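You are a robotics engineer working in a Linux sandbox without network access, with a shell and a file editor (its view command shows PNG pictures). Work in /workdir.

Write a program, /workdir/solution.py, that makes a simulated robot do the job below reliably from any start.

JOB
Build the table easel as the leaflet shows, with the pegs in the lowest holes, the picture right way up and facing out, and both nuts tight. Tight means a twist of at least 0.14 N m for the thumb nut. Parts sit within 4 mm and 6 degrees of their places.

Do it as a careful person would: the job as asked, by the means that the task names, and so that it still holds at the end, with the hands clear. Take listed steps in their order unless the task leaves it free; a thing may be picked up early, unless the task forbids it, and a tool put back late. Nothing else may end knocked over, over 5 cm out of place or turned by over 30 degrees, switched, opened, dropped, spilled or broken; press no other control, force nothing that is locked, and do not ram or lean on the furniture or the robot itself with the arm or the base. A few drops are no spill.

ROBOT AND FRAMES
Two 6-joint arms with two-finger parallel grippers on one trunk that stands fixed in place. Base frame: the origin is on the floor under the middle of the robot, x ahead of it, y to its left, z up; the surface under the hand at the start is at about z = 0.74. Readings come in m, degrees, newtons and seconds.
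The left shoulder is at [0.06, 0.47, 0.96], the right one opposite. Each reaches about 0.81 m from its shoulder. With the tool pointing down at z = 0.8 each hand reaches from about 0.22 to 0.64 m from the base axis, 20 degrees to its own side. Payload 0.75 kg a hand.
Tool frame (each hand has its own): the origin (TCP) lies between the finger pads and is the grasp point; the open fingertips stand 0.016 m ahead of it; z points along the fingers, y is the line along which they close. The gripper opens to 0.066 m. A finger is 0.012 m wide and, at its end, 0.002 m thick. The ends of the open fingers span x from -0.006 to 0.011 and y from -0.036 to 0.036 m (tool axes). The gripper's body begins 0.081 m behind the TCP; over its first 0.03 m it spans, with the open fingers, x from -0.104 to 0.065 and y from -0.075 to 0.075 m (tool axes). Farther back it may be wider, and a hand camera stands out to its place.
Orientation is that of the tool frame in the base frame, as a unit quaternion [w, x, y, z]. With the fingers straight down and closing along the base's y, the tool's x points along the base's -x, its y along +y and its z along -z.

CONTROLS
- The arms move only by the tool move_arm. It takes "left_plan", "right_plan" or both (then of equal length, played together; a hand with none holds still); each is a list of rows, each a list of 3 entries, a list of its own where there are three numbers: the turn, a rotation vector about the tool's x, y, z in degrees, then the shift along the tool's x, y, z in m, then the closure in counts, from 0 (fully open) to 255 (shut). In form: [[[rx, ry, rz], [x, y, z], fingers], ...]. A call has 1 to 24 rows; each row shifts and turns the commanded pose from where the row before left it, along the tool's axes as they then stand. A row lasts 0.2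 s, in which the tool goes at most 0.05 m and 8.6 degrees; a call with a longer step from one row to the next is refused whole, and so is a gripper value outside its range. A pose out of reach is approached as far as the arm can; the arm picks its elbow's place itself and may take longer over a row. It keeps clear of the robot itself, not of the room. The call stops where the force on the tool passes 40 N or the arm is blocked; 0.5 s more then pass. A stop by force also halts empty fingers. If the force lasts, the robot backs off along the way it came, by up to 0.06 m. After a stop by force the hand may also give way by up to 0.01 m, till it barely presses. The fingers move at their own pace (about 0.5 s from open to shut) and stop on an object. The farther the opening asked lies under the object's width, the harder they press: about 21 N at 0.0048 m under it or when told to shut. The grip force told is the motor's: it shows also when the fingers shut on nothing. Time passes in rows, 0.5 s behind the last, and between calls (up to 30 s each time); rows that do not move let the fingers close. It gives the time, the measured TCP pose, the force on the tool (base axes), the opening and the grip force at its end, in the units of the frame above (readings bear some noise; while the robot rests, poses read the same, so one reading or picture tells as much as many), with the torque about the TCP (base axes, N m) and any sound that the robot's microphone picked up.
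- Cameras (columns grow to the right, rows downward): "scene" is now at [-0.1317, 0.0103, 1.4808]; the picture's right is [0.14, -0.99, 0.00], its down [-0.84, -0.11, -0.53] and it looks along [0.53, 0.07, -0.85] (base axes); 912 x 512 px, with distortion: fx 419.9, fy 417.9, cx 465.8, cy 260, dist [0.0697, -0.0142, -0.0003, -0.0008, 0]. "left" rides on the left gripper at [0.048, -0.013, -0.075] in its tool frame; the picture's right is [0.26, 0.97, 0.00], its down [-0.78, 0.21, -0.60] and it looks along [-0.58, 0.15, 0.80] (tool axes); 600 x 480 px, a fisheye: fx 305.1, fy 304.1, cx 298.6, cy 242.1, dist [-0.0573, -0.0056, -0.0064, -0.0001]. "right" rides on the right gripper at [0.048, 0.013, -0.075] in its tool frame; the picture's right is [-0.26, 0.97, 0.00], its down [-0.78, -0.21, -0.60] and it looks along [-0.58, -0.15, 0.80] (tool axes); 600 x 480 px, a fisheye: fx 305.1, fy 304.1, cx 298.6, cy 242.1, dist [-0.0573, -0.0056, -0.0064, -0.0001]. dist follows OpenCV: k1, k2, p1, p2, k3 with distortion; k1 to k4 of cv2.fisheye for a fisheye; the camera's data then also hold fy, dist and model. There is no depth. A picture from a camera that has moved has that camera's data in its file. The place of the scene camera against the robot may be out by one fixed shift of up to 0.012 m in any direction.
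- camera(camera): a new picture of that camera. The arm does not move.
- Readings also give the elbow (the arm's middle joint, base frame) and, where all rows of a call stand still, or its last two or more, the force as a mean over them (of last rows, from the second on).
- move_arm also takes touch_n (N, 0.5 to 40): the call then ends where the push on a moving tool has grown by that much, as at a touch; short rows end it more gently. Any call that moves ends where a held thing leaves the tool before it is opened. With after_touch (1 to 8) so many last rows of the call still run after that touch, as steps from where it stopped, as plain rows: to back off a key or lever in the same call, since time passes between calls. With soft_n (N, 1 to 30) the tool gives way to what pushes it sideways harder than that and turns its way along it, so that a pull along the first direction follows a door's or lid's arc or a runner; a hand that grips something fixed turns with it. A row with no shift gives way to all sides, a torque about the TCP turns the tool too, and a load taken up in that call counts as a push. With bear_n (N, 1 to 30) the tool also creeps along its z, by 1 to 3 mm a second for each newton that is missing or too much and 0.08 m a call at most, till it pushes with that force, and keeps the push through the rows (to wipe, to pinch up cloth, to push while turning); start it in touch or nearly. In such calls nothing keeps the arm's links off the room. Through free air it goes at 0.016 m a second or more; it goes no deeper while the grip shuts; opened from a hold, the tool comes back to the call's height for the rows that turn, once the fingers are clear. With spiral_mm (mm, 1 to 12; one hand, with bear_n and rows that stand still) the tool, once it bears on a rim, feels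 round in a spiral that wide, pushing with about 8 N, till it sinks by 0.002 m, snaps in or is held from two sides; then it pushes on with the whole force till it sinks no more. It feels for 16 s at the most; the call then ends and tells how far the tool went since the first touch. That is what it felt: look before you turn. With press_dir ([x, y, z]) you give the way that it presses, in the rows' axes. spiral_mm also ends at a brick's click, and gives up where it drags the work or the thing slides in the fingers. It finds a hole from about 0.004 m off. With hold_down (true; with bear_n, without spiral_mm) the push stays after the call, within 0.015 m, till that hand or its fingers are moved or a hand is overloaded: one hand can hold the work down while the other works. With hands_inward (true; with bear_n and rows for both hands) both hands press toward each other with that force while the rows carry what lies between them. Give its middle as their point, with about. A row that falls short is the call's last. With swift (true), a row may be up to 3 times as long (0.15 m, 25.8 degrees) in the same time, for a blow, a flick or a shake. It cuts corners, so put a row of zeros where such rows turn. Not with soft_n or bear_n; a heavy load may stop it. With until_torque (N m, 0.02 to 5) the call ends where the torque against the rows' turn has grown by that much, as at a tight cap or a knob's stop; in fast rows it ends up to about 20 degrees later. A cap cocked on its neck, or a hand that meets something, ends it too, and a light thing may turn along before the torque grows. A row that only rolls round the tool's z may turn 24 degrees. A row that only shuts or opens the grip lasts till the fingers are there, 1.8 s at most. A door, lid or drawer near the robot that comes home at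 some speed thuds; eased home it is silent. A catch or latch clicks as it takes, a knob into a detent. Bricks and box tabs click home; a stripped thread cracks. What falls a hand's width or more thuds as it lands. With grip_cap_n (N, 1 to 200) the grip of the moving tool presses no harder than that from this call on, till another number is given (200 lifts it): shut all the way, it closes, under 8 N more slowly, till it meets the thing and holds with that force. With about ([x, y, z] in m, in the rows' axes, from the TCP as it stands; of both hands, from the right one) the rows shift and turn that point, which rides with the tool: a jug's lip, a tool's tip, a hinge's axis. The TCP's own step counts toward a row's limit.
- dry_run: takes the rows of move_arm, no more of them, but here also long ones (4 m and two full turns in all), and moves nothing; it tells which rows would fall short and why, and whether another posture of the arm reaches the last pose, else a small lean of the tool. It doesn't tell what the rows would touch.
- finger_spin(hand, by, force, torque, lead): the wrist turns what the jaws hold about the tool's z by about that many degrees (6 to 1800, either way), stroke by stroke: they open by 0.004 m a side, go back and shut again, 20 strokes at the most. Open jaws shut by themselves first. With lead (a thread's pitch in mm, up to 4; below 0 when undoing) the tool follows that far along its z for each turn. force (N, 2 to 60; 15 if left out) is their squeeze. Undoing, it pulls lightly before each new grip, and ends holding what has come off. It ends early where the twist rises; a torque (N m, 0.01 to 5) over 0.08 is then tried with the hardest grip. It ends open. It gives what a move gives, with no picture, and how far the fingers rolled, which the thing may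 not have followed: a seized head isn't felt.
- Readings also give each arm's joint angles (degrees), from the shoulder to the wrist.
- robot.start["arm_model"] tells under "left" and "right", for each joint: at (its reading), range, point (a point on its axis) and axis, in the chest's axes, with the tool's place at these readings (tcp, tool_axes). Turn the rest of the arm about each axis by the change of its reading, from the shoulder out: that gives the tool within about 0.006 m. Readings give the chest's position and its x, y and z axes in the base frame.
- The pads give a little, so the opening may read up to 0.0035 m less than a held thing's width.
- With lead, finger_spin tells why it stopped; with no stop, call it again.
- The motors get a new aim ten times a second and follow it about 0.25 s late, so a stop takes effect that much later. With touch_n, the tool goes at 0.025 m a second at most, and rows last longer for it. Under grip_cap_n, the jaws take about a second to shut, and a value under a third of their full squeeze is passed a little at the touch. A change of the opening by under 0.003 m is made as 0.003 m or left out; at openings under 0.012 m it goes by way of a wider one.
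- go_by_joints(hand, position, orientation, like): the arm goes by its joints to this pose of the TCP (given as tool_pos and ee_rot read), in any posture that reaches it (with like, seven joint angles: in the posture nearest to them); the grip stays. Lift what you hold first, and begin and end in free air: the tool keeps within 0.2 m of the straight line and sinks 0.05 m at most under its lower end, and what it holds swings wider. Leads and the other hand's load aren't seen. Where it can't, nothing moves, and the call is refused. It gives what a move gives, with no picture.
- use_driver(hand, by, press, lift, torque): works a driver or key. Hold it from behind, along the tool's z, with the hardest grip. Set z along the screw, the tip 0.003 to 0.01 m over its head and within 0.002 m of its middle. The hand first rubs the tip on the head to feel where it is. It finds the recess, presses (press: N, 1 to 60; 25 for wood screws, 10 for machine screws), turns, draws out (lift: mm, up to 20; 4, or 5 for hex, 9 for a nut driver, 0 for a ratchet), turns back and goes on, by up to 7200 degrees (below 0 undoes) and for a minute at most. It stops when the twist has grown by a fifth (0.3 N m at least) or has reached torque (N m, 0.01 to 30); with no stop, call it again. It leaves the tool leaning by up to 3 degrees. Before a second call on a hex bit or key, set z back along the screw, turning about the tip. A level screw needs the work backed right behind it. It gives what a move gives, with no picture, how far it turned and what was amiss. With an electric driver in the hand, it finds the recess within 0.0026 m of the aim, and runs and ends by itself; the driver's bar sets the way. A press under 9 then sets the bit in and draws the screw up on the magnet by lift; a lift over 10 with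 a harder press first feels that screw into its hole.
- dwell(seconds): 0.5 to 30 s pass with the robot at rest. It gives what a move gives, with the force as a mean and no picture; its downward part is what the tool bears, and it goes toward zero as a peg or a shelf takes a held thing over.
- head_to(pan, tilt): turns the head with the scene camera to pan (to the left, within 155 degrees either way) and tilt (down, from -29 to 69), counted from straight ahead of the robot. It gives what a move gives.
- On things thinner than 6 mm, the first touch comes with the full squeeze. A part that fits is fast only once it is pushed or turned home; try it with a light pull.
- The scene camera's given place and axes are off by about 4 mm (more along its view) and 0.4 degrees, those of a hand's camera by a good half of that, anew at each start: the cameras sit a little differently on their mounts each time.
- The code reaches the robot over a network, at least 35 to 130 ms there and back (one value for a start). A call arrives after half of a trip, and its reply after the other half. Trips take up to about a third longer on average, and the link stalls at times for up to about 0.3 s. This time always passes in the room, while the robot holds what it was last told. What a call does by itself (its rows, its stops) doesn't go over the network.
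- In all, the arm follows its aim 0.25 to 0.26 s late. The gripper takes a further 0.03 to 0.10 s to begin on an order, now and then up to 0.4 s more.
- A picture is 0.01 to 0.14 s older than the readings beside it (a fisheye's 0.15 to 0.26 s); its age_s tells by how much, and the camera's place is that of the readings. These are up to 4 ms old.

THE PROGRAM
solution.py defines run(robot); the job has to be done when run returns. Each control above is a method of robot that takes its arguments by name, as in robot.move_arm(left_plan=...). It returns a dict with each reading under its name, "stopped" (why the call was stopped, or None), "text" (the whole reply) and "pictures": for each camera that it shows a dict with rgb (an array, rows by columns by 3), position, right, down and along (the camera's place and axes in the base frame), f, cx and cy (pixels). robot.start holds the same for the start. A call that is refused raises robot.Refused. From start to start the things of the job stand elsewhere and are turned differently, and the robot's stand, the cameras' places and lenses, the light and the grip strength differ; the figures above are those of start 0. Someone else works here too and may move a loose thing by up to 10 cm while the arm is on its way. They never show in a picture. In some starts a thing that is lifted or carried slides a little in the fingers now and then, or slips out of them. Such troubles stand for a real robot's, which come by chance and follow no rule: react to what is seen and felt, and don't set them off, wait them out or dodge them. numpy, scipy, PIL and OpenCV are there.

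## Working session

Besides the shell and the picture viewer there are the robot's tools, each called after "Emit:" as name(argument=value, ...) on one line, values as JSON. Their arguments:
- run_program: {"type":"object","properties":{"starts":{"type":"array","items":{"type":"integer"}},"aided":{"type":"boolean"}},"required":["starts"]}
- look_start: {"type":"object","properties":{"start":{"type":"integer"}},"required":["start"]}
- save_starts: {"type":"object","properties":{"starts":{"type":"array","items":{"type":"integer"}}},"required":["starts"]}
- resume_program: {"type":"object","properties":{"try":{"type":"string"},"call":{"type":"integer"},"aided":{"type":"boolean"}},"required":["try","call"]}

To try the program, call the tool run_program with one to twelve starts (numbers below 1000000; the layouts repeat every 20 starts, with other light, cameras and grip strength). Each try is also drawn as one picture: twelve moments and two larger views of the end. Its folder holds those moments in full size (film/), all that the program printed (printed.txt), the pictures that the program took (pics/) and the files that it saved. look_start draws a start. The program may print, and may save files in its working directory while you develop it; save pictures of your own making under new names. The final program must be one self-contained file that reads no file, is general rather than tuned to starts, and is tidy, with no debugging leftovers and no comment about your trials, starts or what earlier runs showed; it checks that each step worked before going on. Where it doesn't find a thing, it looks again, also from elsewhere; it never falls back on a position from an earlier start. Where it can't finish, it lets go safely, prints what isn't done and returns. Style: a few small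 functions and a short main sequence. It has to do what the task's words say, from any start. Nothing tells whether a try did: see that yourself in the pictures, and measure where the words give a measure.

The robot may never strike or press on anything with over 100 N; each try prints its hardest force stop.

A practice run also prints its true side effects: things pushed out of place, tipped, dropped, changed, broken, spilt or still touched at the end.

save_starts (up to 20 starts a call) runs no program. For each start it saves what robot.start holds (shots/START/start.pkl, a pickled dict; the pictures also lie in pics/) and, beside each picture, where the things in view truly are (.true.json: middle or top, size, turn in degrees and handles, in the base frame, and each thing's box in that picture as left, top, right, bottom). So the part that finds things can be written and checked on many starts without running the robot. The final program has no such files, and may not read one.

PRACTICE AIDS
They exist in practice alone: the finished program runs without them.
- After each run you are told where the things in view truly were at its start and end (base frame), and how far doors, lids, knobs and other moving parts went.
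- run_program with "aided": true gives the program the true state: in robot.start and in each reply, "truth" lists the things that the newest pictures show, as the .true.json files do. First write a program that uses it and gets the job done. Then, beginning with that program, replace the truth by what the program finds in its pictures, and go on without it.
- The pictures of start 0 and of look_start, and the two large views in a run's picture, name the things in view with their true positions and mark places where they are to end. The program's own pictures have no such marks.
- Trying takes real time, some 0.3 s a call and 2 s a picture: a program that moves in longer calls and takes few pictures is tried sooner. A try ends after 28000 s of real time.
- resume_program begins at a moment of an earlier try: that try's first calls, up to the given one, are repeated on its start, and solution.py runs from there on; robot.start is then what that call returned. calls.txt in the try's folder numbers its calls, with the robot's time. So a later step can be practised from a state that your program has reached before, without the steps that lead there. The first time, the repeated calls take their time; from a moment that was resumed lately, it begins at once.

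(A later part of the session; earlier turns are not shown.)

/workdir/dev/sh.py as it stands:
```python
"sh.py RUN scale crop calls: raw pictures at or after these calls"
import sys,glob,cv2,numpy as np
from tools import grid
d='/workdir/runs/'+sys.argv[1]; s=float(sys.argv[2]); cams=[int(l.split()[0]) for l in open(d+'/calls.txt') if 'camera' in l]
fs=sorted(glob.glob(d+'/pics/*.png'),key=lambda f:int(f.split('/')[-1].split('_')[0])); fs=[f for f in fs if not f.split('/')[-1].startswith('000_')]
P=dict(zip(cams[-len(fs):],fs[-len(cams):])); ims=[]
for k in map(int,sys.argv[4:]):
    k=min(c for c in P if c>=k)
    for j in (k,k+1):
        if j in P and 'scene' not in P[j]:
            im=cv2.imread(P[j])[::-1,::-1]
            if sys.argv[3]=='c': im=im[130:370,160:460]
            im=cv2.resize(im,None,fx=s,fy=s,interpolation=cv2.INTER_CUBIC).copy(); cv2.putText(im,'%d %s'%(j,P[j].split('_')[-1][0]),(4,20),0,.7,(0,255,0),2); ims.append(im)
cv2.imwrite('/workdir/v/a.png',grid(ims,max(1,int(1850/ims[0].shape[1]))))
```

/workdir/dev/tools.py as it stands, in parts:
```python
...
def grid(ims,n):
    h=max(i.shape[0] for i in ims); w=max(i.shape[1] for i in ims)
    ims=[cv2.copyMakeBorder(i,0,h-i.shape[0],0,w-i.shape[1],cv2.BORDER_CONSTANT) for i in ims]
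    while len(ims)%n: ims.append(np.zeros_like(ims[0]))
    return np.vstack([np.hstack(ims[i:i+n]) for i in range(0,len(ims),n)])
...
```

View /workdir/v/a.png

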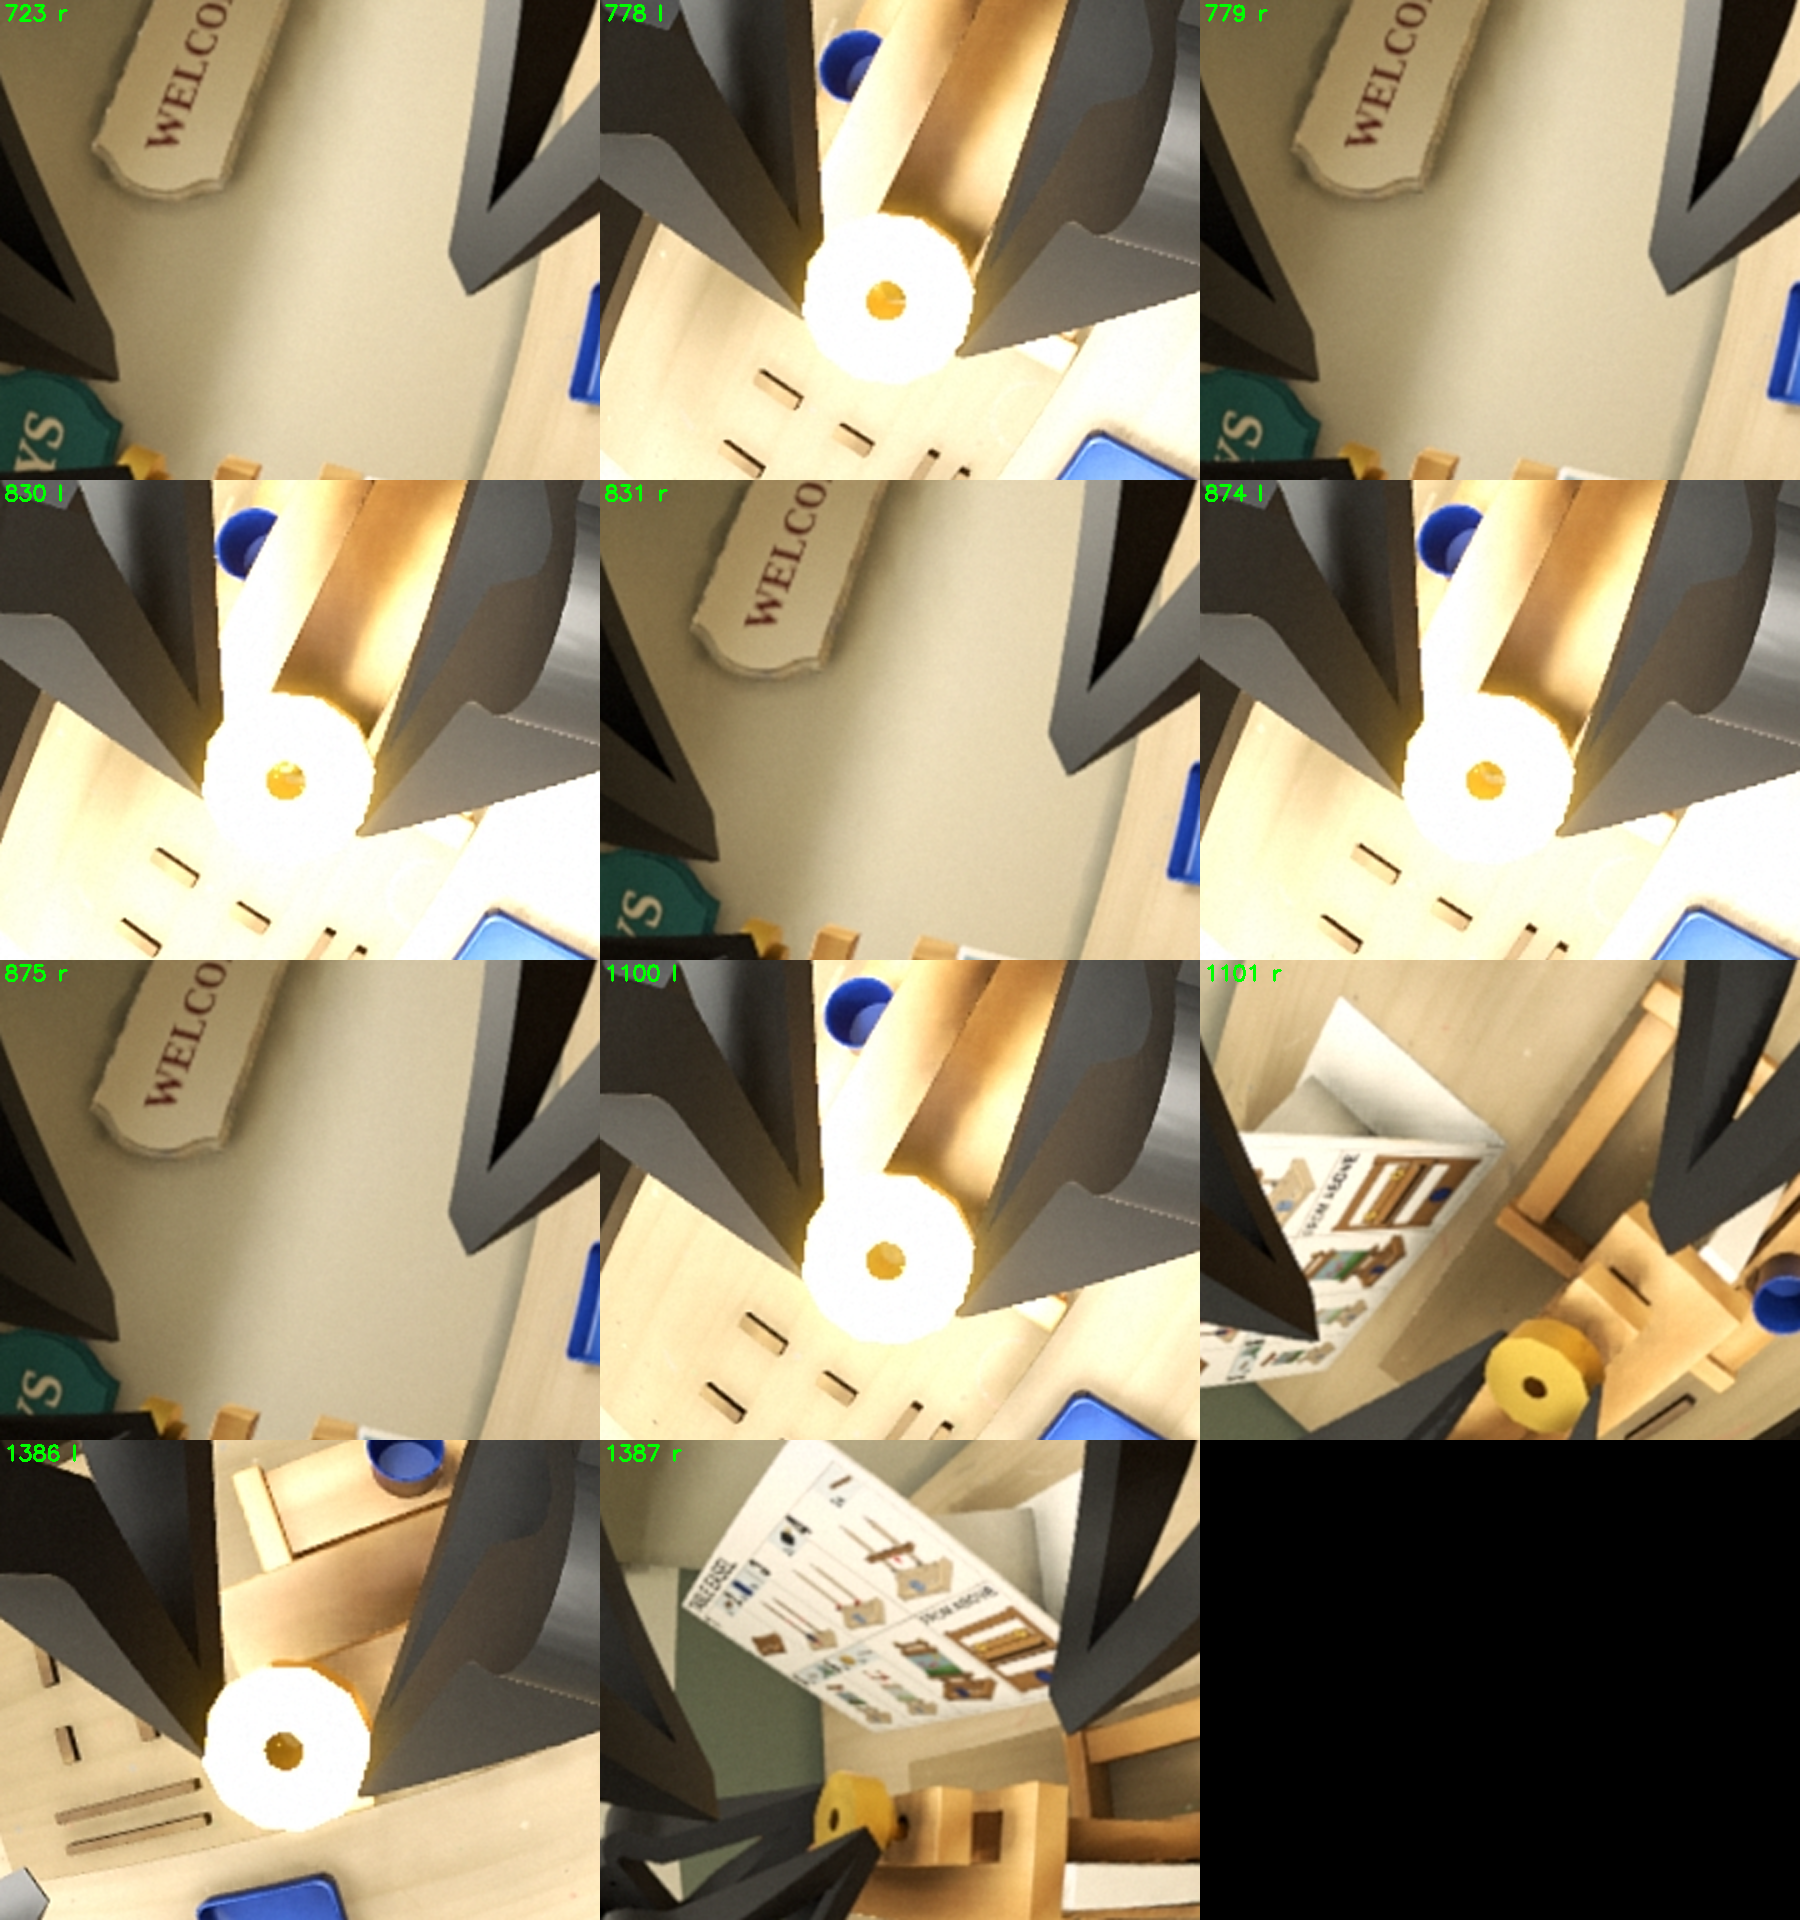

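```bash
cd /workdir/dev; export OMP_NUM_THREADS=1; cat > q1.py <<'E'
import sys,glob,cv2,numpy as np
from tools import grid
d='/workdir/runs/033_start80'; cams=[int(l.split()[0]) for l in open(d+'/calls.txt') if 'camera' in l]
fs=sorted(glob.glob(d+'/pics/*.png'),key=lambda f:int(f.split('/')[-1].split('_')[0])); fs=[f for f in fs if not f.split('/')[-1].startswith('000_')]
P=dict(zip(cams[-len(fs):],fs[-len(cams):])); ims=[]
ks=[k for k in P if 'right' in P[k]]
for k in list(range(690,900,26))+list(range(1330,1440,16))+list(range(1560,1860,40)):
    j=min(c for c in ks if c>=k)
    im=cv2.imread(P[j])[::-1,::-1]
    hsv=cv2.cvtColor(im,cv2.COLOR_BGR2HSV); m=((hsv[...,0]>17)&(hsv[...,0]<30)&(hsv[...,1]>170)&(hsv[...,2]>120)).astype(np.float32)
    m=cv2.GaussianBlur(m,(0,0),8); v,u=np.unravel_index(m.argmax(),m.shape)
    im=cv2.getRectSubPix(im.copy(),(76,76),(float(u),float(v)))
    im=cv2.resize(im,None,fx=4,fy=4,interpolation=cv2.INTER_CUBIC).copy(); cv2.putText(im,'%d'%j,(4,20),0,.7,(0,255,0),2); ims.append(im)
cv2.imwrite('/workdir/v/a.png',grid(ims,6))
E
python q1.py; grep -n "go_by_joints" ../runs/033_start80/calls.txt | cut -c1-60; tail -1 ../runs/033_start80/calls.txt
```

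```text
2:2 1.5 s go_by_joints
5:5 6.8 s go_by_joints
898:898 1337.8 s go_by_joints
899:899 1338.6 s go_by_joints
1156:1156 1590.0 s go_by_joints
1157:1157 1590.8 s go_by_joints
1442:1442 1905.0 s go_by_joints
1443:1443 1905.7 s go_by_joints
1679:1679 2115.5 s go_by_joints
1680:1680 2116.3 s go_by_joints
2480:2480 3342.1 s go_by_joints
2481:2481 3342.9 s go_by_joints
2487 3360.9 s move_arm
```

View /workdir/v/a.png

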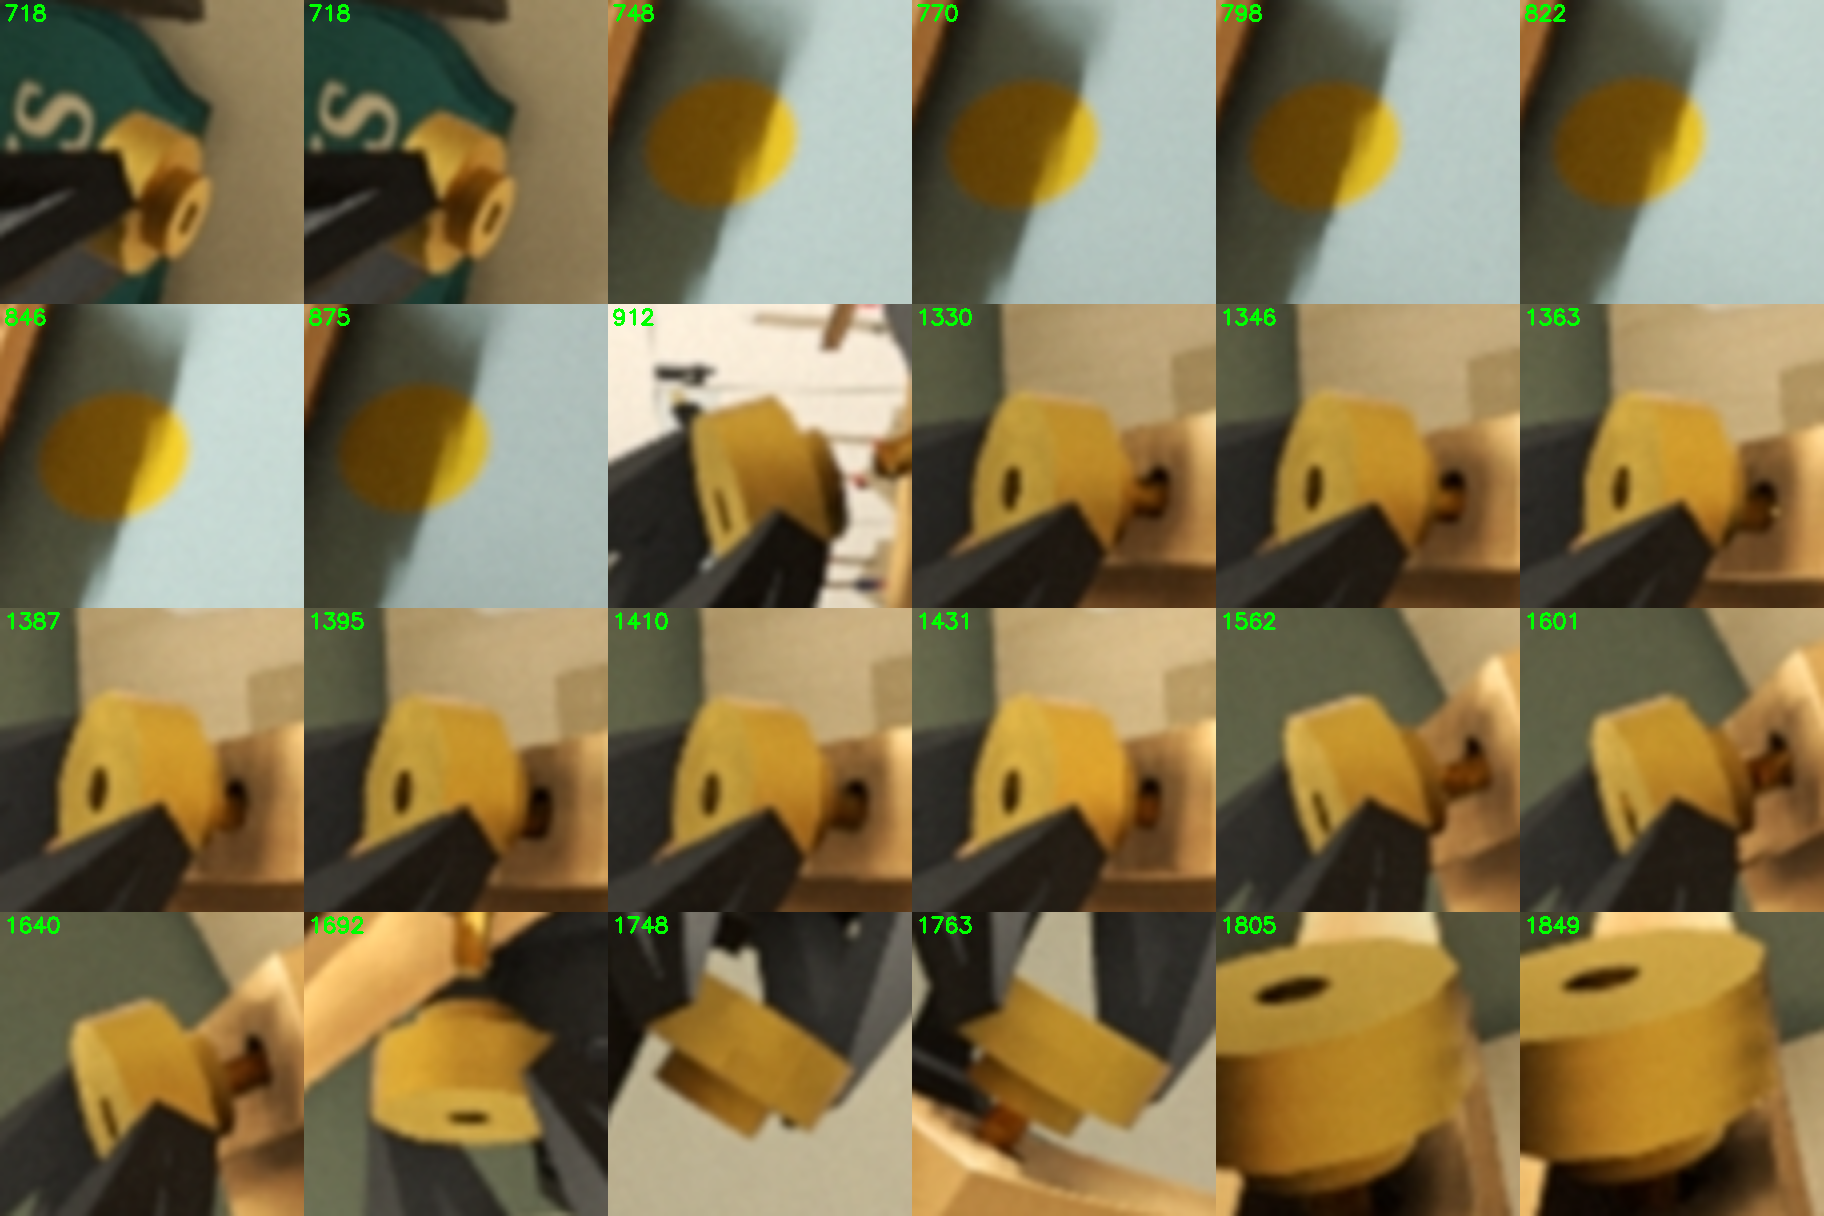

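```bash
cd /workdir; cat runs/033_start88/printed.txt; ls runs/033_start88/film; grep -n "go_by_joints" runs/033_start88/calls.txt | cut -c1-50 | head -8; cd dev; export OMP_NUM_THREADS=1; k=$(grep "go_by_joints" ../runs/033_start88/calls.txt | sed -n 3p | cut -d' ' -f1); python sh.py 033_start88 1 f $((k+12)) $((k+22)) $((k+30)) $((k+40)) $((k+70)) $((k+90))
```

```text
Trouble with an upright: a thing beside it has been moved.
Trouble with the canvas: the right arm fell short: stopped in row 6 (right hand): the held thing left the tool; the commanded pose is now the measured one.
Trouble with the canvas: it is not to be found.
Trouble with the canvas: it is not to be found.
Trouble with the canvas: it is not to be found.
Trouble with the canvas: it is not to be found.
Trouble with the canvas: it is not to be found.
Trouble with the canvas: it is not to be found.
Trouble with the canvas: it is not to be found.
Trouble with the canvas: it is not to be found.
Trouble with the canvas: it is not to be found.
Trouble with the canvas: it is not to be found.
Trouble with the canvas: it is not to be found.
Not done: the canvas could not be put in.
Not done: the canvas is not in its place.
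Not done: the clamp bar is not in its place.
Not done: the head rail is not in its place.
Not done: a thumb nut is not in its place.
Not done: a thumb nut is not in its place.
Not done: the picture does not show the right way up.
00_0s.png
01_51s.png
02_120s.png
03_281s.png
04_434s.png
05_672s.png
06_917s.png
07_1102s.png
08_1332s.png
09_1615s.png
10_1824s.png
11_2053s.png
2:2 1.4 s go_by_joints
5:5 7.2 s go_by_joints
197:197 381.7 s go_by_joints
198:198 382.5 s go_by_joints
537:537 910.4 s go_by_joints
538:538 911.2 s go_by_joints
568:568 994.4 s go_by_joints
569:569 995.2 s go_by_joints
```

View /workdir/v/a.png

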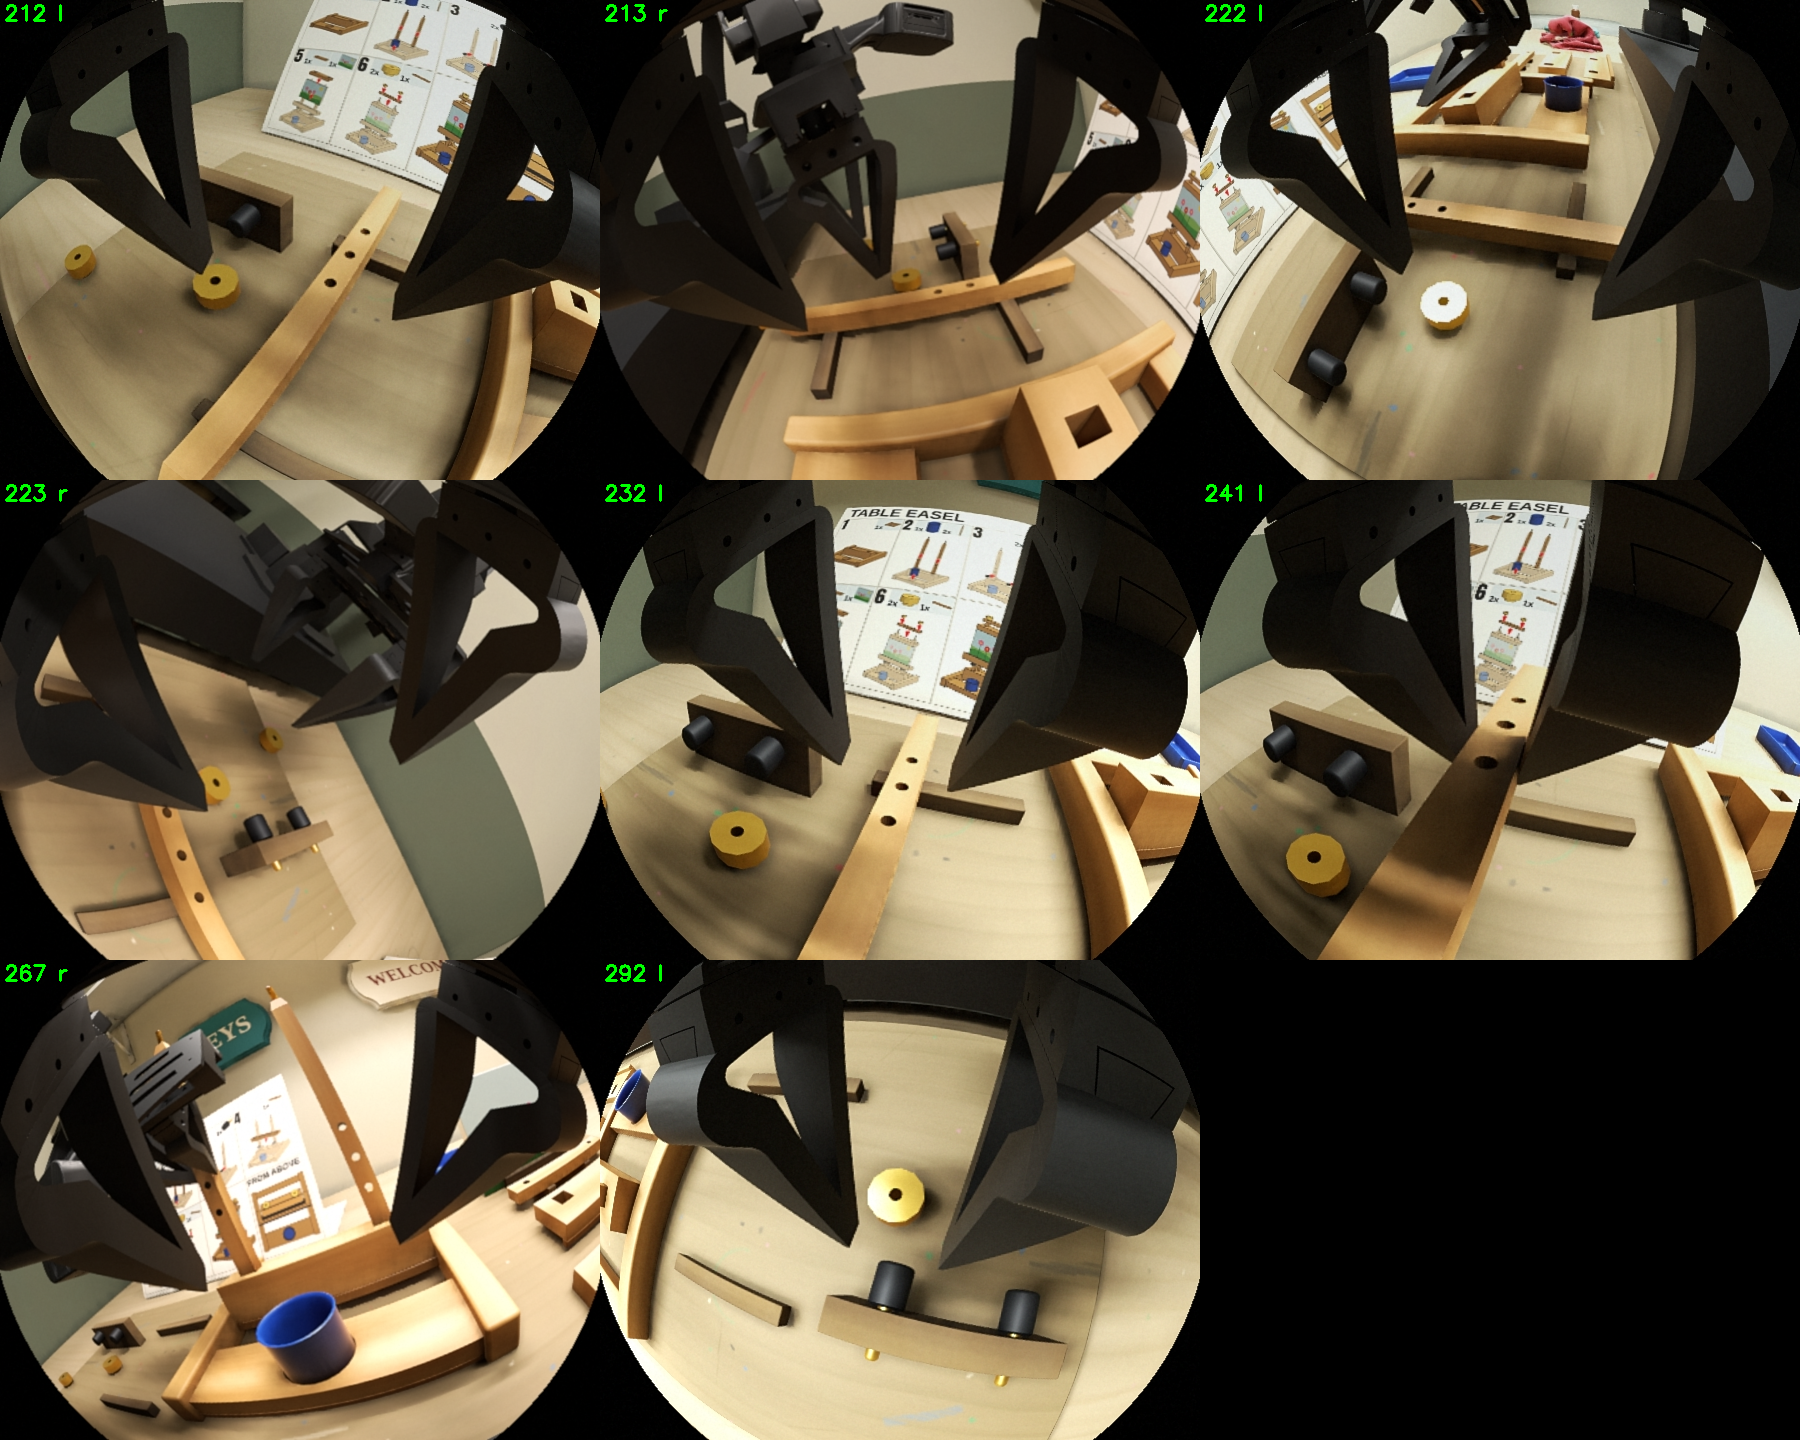

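```bash
cd /workdir/dev; export OMP_NUM_THREADS=1; k=537; python sh.py 033_start88 1 f $((k-8)) $((k+12)) $((k+18)) $((k+24)) $((k+45)) $((k+52)) $((k+80)) $((k+90)); sed -n 525,545p ../runs/033_start88/calls.txt
```

```text
525 896.1 s move_arm
526 896.9 s move_arm
527 896.9 s camera
528 899.2 s move_arm
529 900.0 s move_arm
530 900.8 s move_arm
531 901.7 s move_arm
532 902.6 s move_arm
533 905.2 s move_arm
534 906.0 s move_arm
535 906.1 s camera
536 909.6 s move_arm
537 910.4 s go_by_joints
538 911.2 s go_by_joints
539 916.2 s move_arm
540 917.0 s move_arm
541 917.1 s camera
542 918.8 s move_arm
543 923.5 s move_arm
544 924.5 s move_arm
545 925.2 s move_arm
```

View /workdir/v/a.png

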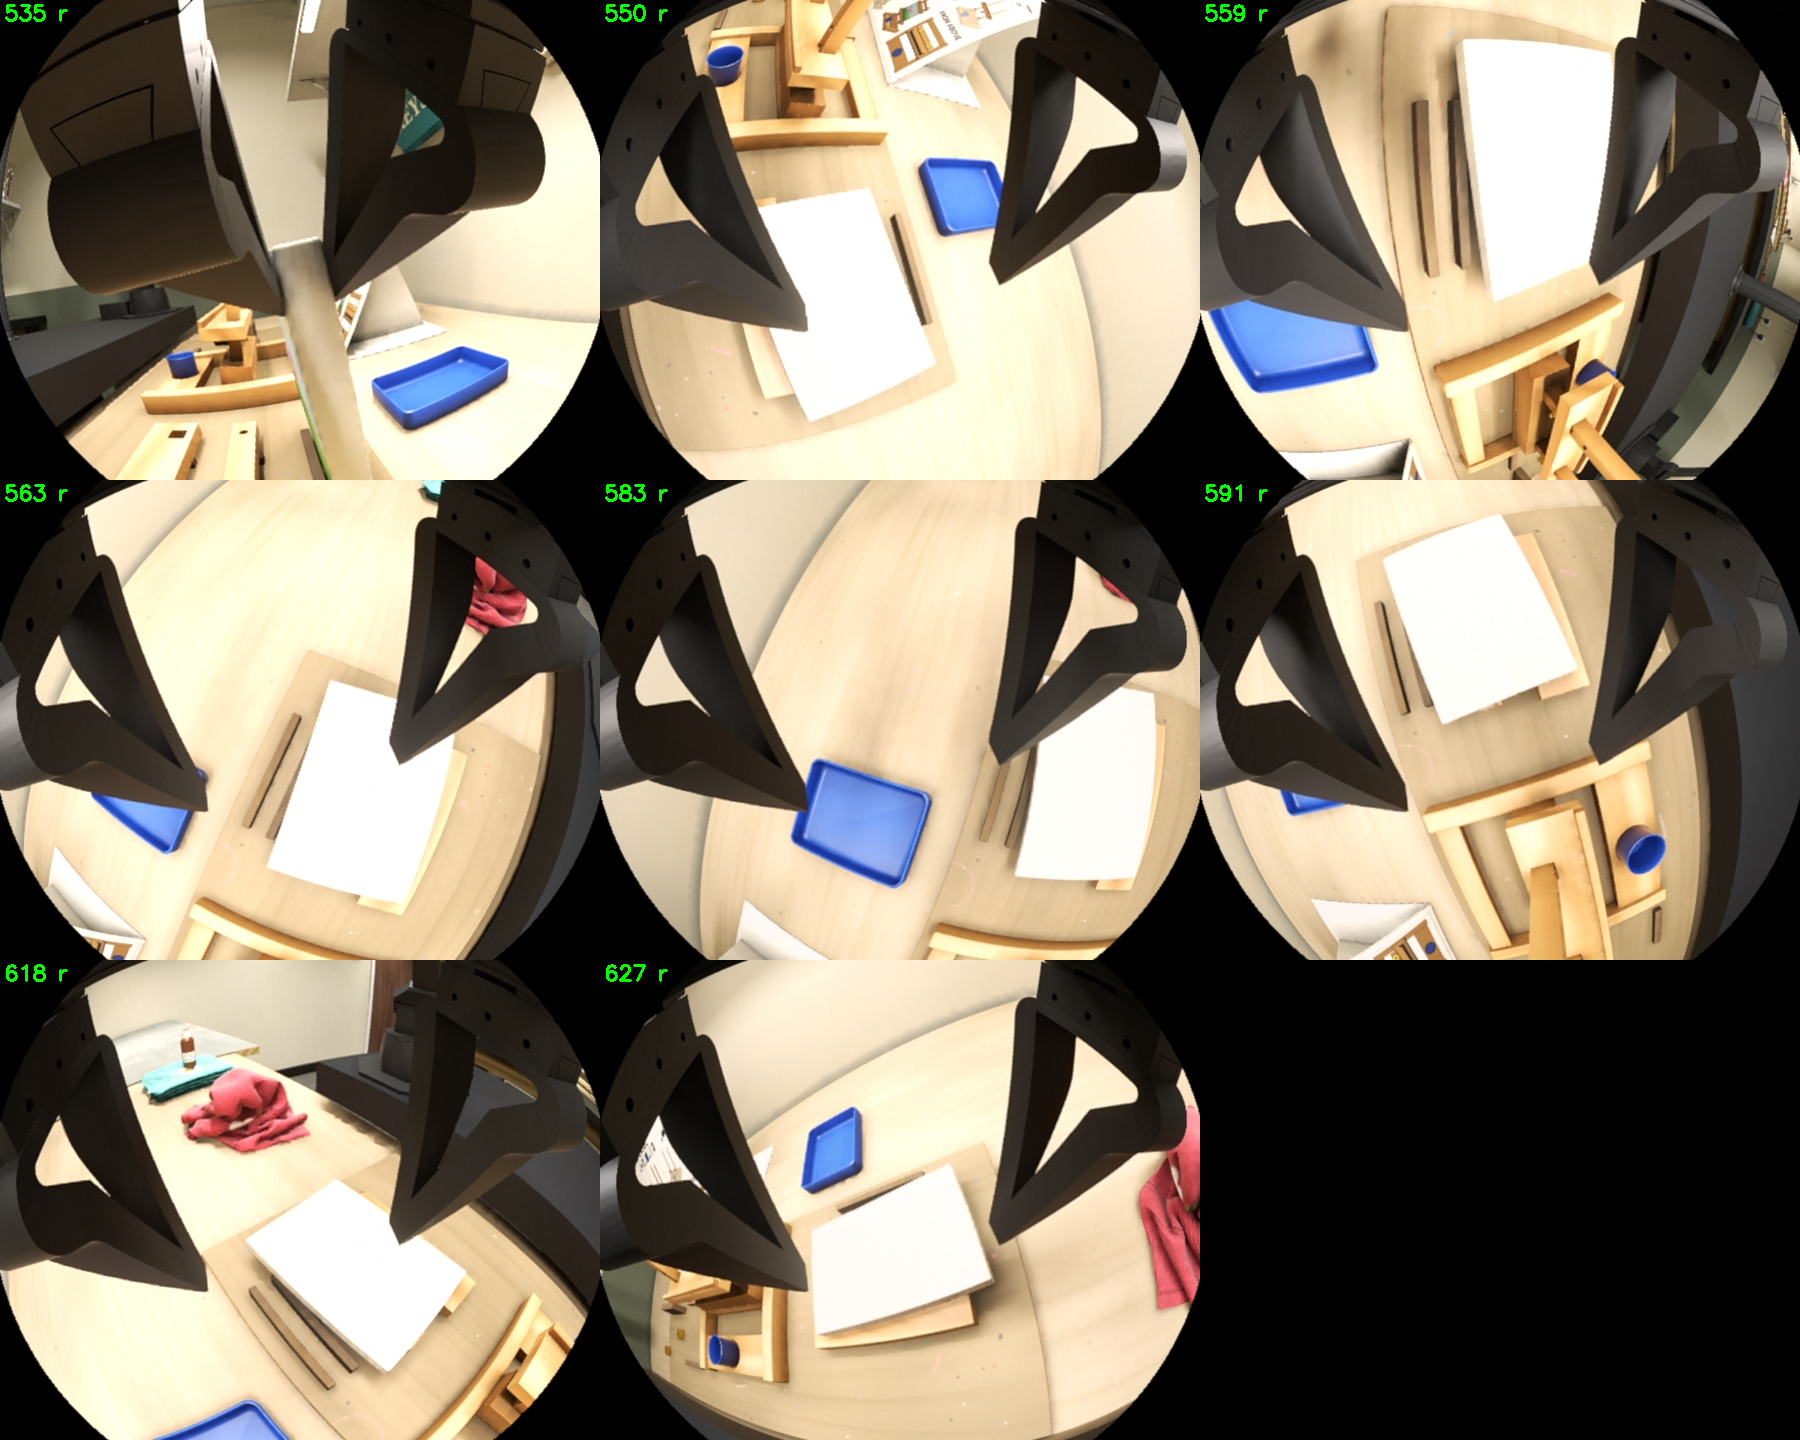

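```bash
cd /workdir; ls runs | wc -l; grep -H "left the tool" runs/*/printed.txt | grep -i "^runs/[0-9a-z_]*/printed.txt:Trouble" | cut -c1-150; echo; for b in 027 028 029 030 031 032 033; do echo $b $(ls -d runs/${b}_* | sed 's/.*start//' | tr '\n' ' '); done; cat dev/build.py dev/s5.py; cat dev/lib.py; df -h /workdir | tail -1
```

```text
73
runs/026_start0/printed.txt:Trouble with a thumb nut: the left arm was stopped: stopped in row 2 (left hand): the held thing left the tool; the comman
runs/026_start0/printed.txt:Trouble with a thumb nut: the left arm was stopped: stopped in row 1 (left hand): the held thing left the tool; the comman
runs/026_start2/printed.txt:Trouble with a thumb nut: the left arm was stopped: stopped in row 6 (left hand): the held thing left the tool; the comman
runs/026_start7/printed.txt:Trouble with the ledge: the right arm was stopped: stopped in row 6 (right hand): the held thing left the tool; the comman
runs/030_start11/printed.txt:Trouble with the ledge: the right arm fell short: stopped in row 5 (right hand): the held thing left the tool; the comman
runs/030_start19/printed.txt:Trouble with a thumb nut: the right arm fell short: stopped in row 3 (right hand): the held thing left the tool; the comm
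runs/030_start19/printed.txt:Trouble with a thumb nut: the right arm fell short: stopped in row 3 (right hand): the held thing left the tool; the comm
runs/030_start19/printed.txt:Trouble with a thumb nut: the right arm fell short: stopped in row 1 (right hand): the held thing left the tool; the comm
runs/030_start4/printed.txt:Trouble with an upright: the left arm fell short: stopped in row 9 (left hand): the held thing left the tool; the commande
runs/031_start22/printed.txt:Trouble with an upright: the left arm fell short: stopped in row 12 (left hand): the held thing left the tool; the comman
runs/031_start25/printed.txt:Trouble with a thumb nut: the left arm fell short: stopped in row 9 (left hand): the held thing left the tool; the comman
runs/031_start28/printed.txt:Trouble with the ledge: the right arm fell short: stopped in row 9 (right hand): the held thing left the tool; the comman
runs/031_start34/printed.txt:Trouble with the clamp bar: the right arm fell short: stopped in row 5 (right hand): the held thing left the tool; the co
runs/032_start26/printed.txt:Trouble with a thumb nut: the left arm fell short: stopped in row 6 (left hand): the held thing left the tool; the comman
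runs/032_start30/printed.txt:Trouble with a thumb nut: the right arm fell short: stopped in row 2 (right hand): the held thing left the tool; the comm
runs/032_start38/printed.txt:Trouble with an upright: the left arm fell short: stopped in row 10 (left hand): the held thing left the tool; the comman
runs/033_start61/printed.txt:Trouble with a thumb nut: the left arm fell short: stopped in row 10 (left hand): the held thing left the tool; the comma
runs/033_start88/printed.txt:Trouble with the canvas: the right arm fell short: stopped in row 6 (right hand): the held thing left the tool; the comma

027 0
028 0
029 0
030 10 11 12 16 18 19 4 6 8 9
031 20 21 22 23 25 27 28 31 33 34 35 37
032 24 26 29 30 32 36 38 39 40 48 53 54
033 61 62 63 65 67 71 75 77 80 88 93 94
"usage: build.py steps.py [snapshot]"
import sys,glob,base64
src=''.join(open(f).read() for f in sorted(glob.glob('/workdir/src/[a-y]_*.py')))
st=base64.b64encode(open(glob.glob(sys.argv[2])[0],'rb').read()).decode() if len(sys.argv)>2 else ''
open('/workdir/solution.py','w').write(src+open('/workdir/dev/dbg.py').read()+open('/workdir/dev/hooks.py').read()+open(sys.argv[1]).read()+'\nSTATE=%r\n'%st)
print(len(st),glob.glob(sys.argv[2]) if st else '')
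import resource,os
def steps(c):
    if not STATE: set_up(c)
    try:
        for part in list(seats(c))[:LAST]:
            log('=====',names(c)[part],time.ctime(),'cpu %.0f'%time.process_time(),'rss %.0f'%(resource.getrusage(0).ru_maxrss/1e3))
            if not (STATE and part.shape is not NUT and seated(c,part)): install(c,part)
            if part.shape is NUT:
                log('===== true',time.ctime()); snap(c,'tight')
                true_up(c)
    except Trouble as trouble: print('Not done:',trouble); log('GAVE UP',trouble)
    finish(c)
    for p in seats(c): log('  end',names(c)[p],six(offset(c,p)))
    c.robot.camera(camera='scene')
    log('done',time.ctime())
LAST=11
import glob,pickle,sys,json,time,os
for f in sorted(glob.glob('/workdir/src/[a-y]_*.py'))+['/workdir/dev/dbg.py','/workdir/dev/hooks.py']: exec(compile(open(f).read(),f,'exec'))
from tools import grid
def load(p): return restore(open(sorted(glob.glob('/workdir/runs/'+p))[-1],'rb').read())

from tools import loadpic
def pics(run):
    "call number -> picture file"
    d='/workdir/runs/'+run; cams=[int(l.split()[0]) for l in open(d+'/calls.txt') if 'camera' in l]
    fs=sorted(glob.glob(d+'/pics/*.png'),key=lambda f:int(f.split('/')[-1].split('_')[0])); fs=[f for f in fs if not f.split('/')[-1].startswith('000_')]
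    return dict(zip(cams[-len(fs):],fs[-len(cams):]))
def viewof(c,f):
    n=f.split('_')[-1][:-4]; arm={'left':c.left,'right':c.right}.get(n)
    return View(loadpic(f),arm.eye if arm else c.head,c.left.bulk+c.right.bulk+[a.stalk for a in c.arms if a is not arm]+[c.platform])
def lastviews(run,c):
    P=pics(run); k=CALLS[0]; out=[]
    while k in P: out.insert(0,viewof(c,P[k])); k-=1
    return out
/dev/vda        252G   12G   70G  15% /
```

```bash
cd /workdir/dev; cat dbg.py hooks.py; cat ed.py; cat final.py; ls; ls ../runs/032_start24 | head -50
```

```text
import pickle, time, base64, zlib
np.set_printoptions(precision=2,suppress=True,linewidth=220)
def reset(): Frame.every,Frame.error,Frame.cov=[],np.zeros(0),np.zeros((0,0))
def overlay(view,bodies,scene,s=2,crop=None):
    im=cv2.resize(np.ascontiguousarray(view.picture['rgb'][:,:,::-1]),None,fx=s,fy=s,interpolation=cv2.INTER_CUBIC)
    for b,k in view.edges(bodies,scene).items():
        px,n,_,_=view.predict(b,k); m,c=view.nearest_edges(px,n,2); lit=m*0+1
        for u,ok,l in zip(px,(abs(m)<1)&(c>0),lit): cv2.circle(im,tuple(int(x) for x in np.round(((u+.5)*s-.5)*4)),3,(255,60,0) if ok else (0,0,255) if l else (0,200,0),-1,cv2.LINE_AA,2)
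    return im[::-1,::-1] if view.picture.get('model')=='fisheye' else im
def names(c):
    d={c.board:'board',c.base:'base',c.clamp:'clamp',c.canvas:'canvas',c.ledge:'ledge',c.rail:'rail',c.pot:'pot'}
    for k in (0,1):
        d.update({c.uprights[k]:'up%d'%k,c.pegs[k]:'peg%d'%k,c.nuts[k]:'nut%d'%k})
        for a in c.arms: d[a.jaws[k]]=a.name[0]+'f%d'%k
    return d
def tell(c,r): n=names(c); return ' '.join('%s %.2f/%d'%(n[b],*v) for b,v in r.items() if v[1])
def six(T): return np.r_[T[:3,3],spin_of(T)]
def sigma(f): return np.sqrt(np.diag(Frame.cov)[f.slot])
import io
TRUTH=[]; CALLS=[0]; MOVES=[]; NOW=[0]; CELL=[None]; SHOTS=[0]; QUIET=[False]
class Spy:
    def __init__(s,robot): s.robot=robot; s.start=robot.start; s.Refused=robot.Refused; s.last=robot.start
    def __getattr__(s,name):
        def call(**kw):
            r=getattr(s.robot,name)(**kw); CALLS[0]+=1; NOW[0]=r.get('t',NOW[0])
            if 'truth' in r and name=='camera': TRUTH.append((CALLS[0],NOW[0],kw['camera'],r['truth']))
            if name!='camera':
                s.last=r
                ex=[x for x in r['text'].split('\n') if not x.startswith(('hardest press','stops so far','left_','right_','chest','head','t:','left joints','right joints'))]
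                if ex or r['stopped']: log('!!',r['stopped'],ex)
            return r
        return call
LOGF=[]
def log(*a):
    if not LOGF: LOGF.append(open('log.txt','a') if RUN[0] else None)
    print('[%d %.0fs]'%(CALLS[0],NOW[0]),*a,flush=True,file=LOGF[0])
    if RUN[0] and a and str(a[0]).startswith(('=====','!!','done','pegs')): print('[%d %.0fs]'%(CALLS[0],NOW[0]),*a[:2],flush=True)
RUN=[False]
class P(pickle.Pickler):
    def persistent_id(s,o):
        if isinstance(o,Spy): return 'ROBOT'
        if isinstance(o,Shape) or (isinstance(o,type) and o.__module__==Frame.__module__):
            for k,v in globals().items():
                if v is o: return k
                if k in('FINGERS','KNUCKLES') and o in v: return '%s[%d]'%(k,v.index(o))
def dumps(x): f=io.BytesIO(); P(f).dump(x); return f.getvalue()
def loads(b,robot=None):
    class U(pickle.Unpickler):
        def persistent_load(s,k): return robot if k=='ROBOT' else eval(k,globals())
    return U(io.BytesIO(b)).load()
def snap(c,tag='',extra=None):
    keep=c.lenses,getattr(c,'views',None); c.views=[]
    c.lenses={k:{**p,'rgb':np.zeros(p['rgb'].shape,np.uint8)} for k,p in c.lenses.items()}
    open(('pre_%04d.pkl'%CALLS[0]) if tag=='pre' else 'snap_%d%s.pkl'%(CALLS[0],tag and '_'+tag),'wb').write(zlib.compress(dumps((c,Frame.every,Frame.error,Frame.cov.astype(np.float32) if tag=='pre' else Frame.cov,CALLS[0],extra)),1)); c.lenses,c.views=keep
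def restore(b,robot=None):
    c,Frame.every,Frame.error,Frame.cov,CALLS[0],extra=loads(zlib.decompress(b),robot); CELL[0]=c; c.extra=extra; Frame.cov=Frame.cov.astype(float)
    c.__dict__.setdefault('matches',{})
    return c
def bare(v):
    w=View(v.picture,v.eye,v.blockers); w.fixed=v.fixed; return w
def hook():
    global fit
    look0,fit0,drive0=Cell.look,fit,Arm.drive
    def look(c,arms,*first):
        for a in arms: a.rest()
        if SAVE: snap(c,'pre',(arms,first))
        r=look0(c,arms,*first); n=names(c)
        log('look',[a.name[0] for a in arms],' '.join('%s %.2f'%('+'.join(n[b] for b in g[0]) if len(g[0])<3 else 'easel',v) for g,v in zip(first,r)))
        cv2.imwrite('look_%04d.jpg'%CALLS[0],np.hstack([overlay(v,c.scene,c.scene,1.5) for v in c.views]),[cv2.IMWRITE_JPEG_QUALITY,85])
        return r
    def drive(a,path,learn=False,**kw):
        q0=a.q; drive0(a,path,learn,**kw); MOVES.append((a.name,q0,np.array(path[-3:]),inverse(inv(a.mount)@a.aim),a.q,learn,bool(a.held)))
    Cell.look,Arm.drive=look,drive
SAVE=True
def state(a,T=None,tag=''):
    r=a.cell.robot.last; e='' if T is None else six(inv(T)@a.hand.T)
    log(tag,a.name[0],'err',e,'q',a.q.round(),'F',r[a.name+'_contact_force'],'w %.1f'%a.width)
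def run(robot):
    import traceback
    RUN[0]=True; hook(); robot=Spy(robot)
    if STATE: c=restore(base64.b64decode(STATE),robot); c.note(robot.start) if 'left_tool_pos' in robot.start else 0
    else: c=CELL[0]=Cell(robot)
    try: steps(c)
    except Exception: print(traceback.format_exc()[-900:])
    snap(c,'end'); pickle.dump(MOVES,open('moves.pkl','wb')); pickle.dump(TRUTH,open('truth.pkl','wb'))
def sub(f,a,b,n=1):
    f='/workdir/src/'+[x for x in __import__('os').listdir('/workdir/src') if x.startswith(f+'_')][0]
    s=open(f).read(); assert s.count(a)>=1,(f,a); open(f,'w').write(s.replace(a,b) if n==0 else s.replace(a,b,n))
def redo(f,start,end,new):
    f='/workdir/src/'+[x for x in __import__('os').listdir('/workdir/src') if x.startswith(f+'_')][0]
    s=open(f).read(); i=s.index(start); j=s.index(end,i+1) if end else len(s); open(f,'w').write(s[:i]+new+s[j:])
"writes the tidy solution.py"
import glob,re,ast
src='\n\n'.join(open(f).read().strip('\n')+'\n' for f in sorted(glob.glob('/workdir/src/[a-y]_*.py')))
src=src.replace("    except Trouble as trouble:\n        log('in mount:'","    except Trouble:\n        log('in mount:'")
src=''.join(l for l in src.splitlines(True) if not re.match(r'\s*(log|snap)\(',l) and 'Frame.every.append' not in l)
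src=src.replace("every, error, cov = [], np.zeros(0), np.zeros((0, 0))","error, cov = np.zeros(0), np.zeros((0, 0))")
src=re.sub(r'\n{4,}','\n\n\n',src)
ast.parse(src); assert not re.search(r'[^.\w](log|snap|names|six)\(',src) and 'every' not in re.sub(r'""".*?"""','',src,flags=re.S)
open('/workdir/solution.py','w').write(src); print(src.count('\n'),'lines; longest',max(map(len,src.splitlines())))
base.py
build.py
cal.pkl
cal.py
cal2.pkl
cal2.py
cal3.py
cal_0.5.pkl
cal_1.5.pkl
cal_1.pkl
cal_2.2.pkl
dbg.py
dry.py
e1.py
e10.py
e11.py
e12.py
e13.py
e14.py
e15.py
e16.py
e2.py
e3.py
e4.py
e5.py
ed.py
f1.py
f2.py
f3.py
f4.py
f5.py
final.py
g1.py
g2.py
g3.py
hooks.py
k2.pkl
k2.py
k3.py
k4.py
kcal.py
kin.py
l1.py
l2.py
l3.py
lib.py
lk.py
lz.py
m1.py
m2.py
mv.py
p1.py
p2.py
p3.py
p4.py
pegset.py
q.py
q1.py
re1.py
s1.py
s10.py
s11.py
s12.py
s13.py
s14.py
s2.py
s3.py
s4.py
s5.py
s6.py
s7.py
s8.py
s9.py
sh.py
snap_130_trouble.pkl
snap_132_trouble.pkl
snap_159_trouble.pkl
snap_161_trouble.pkl
snap_189_trouble.pkl
snap_192_trouble.pkl
snap_215_trouble.pkl
snap_222_trouble.pkl
snap_241_trouble.pkl
snap_250_trouble.pkl
snap_267_trouble.pkl
snap_274_trouble.pkl
snap_293_trouble.pkl
snap_305_trouble.pkl
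snap_88_trouble.pkl
snap_91_trouble.pkl
t1.py
t2.py
tools.py
tr.sh
vis0.py
x1.py
x2.py
x3.py
x4.py
x5.py
x6.py
x7.py
y1.py
y2.py
y3.py
y4.py
z1.py
z10.py
z11.py
z12.py
z13.py
z14.py
z15.py
z16.py
z17.py
z18.py
z19.py
z2.py
z20.py
z21.py
z22.py
z23.py
z24.py
z25.py
z26.py
z27.py
z28.py
z29.py
z3.py
z30.py
z31.py
z32.py
z33.py
z34.py
z35.py
z36.py
z37.py
z38.py
z4.py
z5.py
z6.py
z7.py
z8.py
z9.py
calls.txt
film
film.png
log.txt
look_0012.jpg
look_0016.jpg
look_0020.jpg
look_0025.jpg
look_0029.jpg
look_0034.jpg
look_0041.jpg
look_0047.jpg
look_0051.jpg
look_0056.jpg
look_0061.jpg
look_0065.jpg
look_0072.jpg
look_0076.jpg
look_0087.jpg
look_0098.jpg
look_0105.jpg
look_0115.jpg
look_0119.jpg
look_0123.jpg
look_0128.jpg
look_0136.jpg
look_0141.jpg
look_0148.jpg
look_0159.jpg
look_0163.jpg
look_0170.jpg
look_0174.jpg
look_0178.jpg
look_0182.jpg
look_0187.jpg
look_0198.jpg
look_0207.jpg
look_0210.jpg
look_0219.jpg
look_0230.jpg
look_0235.jpg
look_0240.jpg
look_0244.jpg
look_0248.jpg
look_0252.jpg
look_0256.jpg
look_0261.jpg
look_0270.jpg
look_0273.jpg
look_0280.jpg
```

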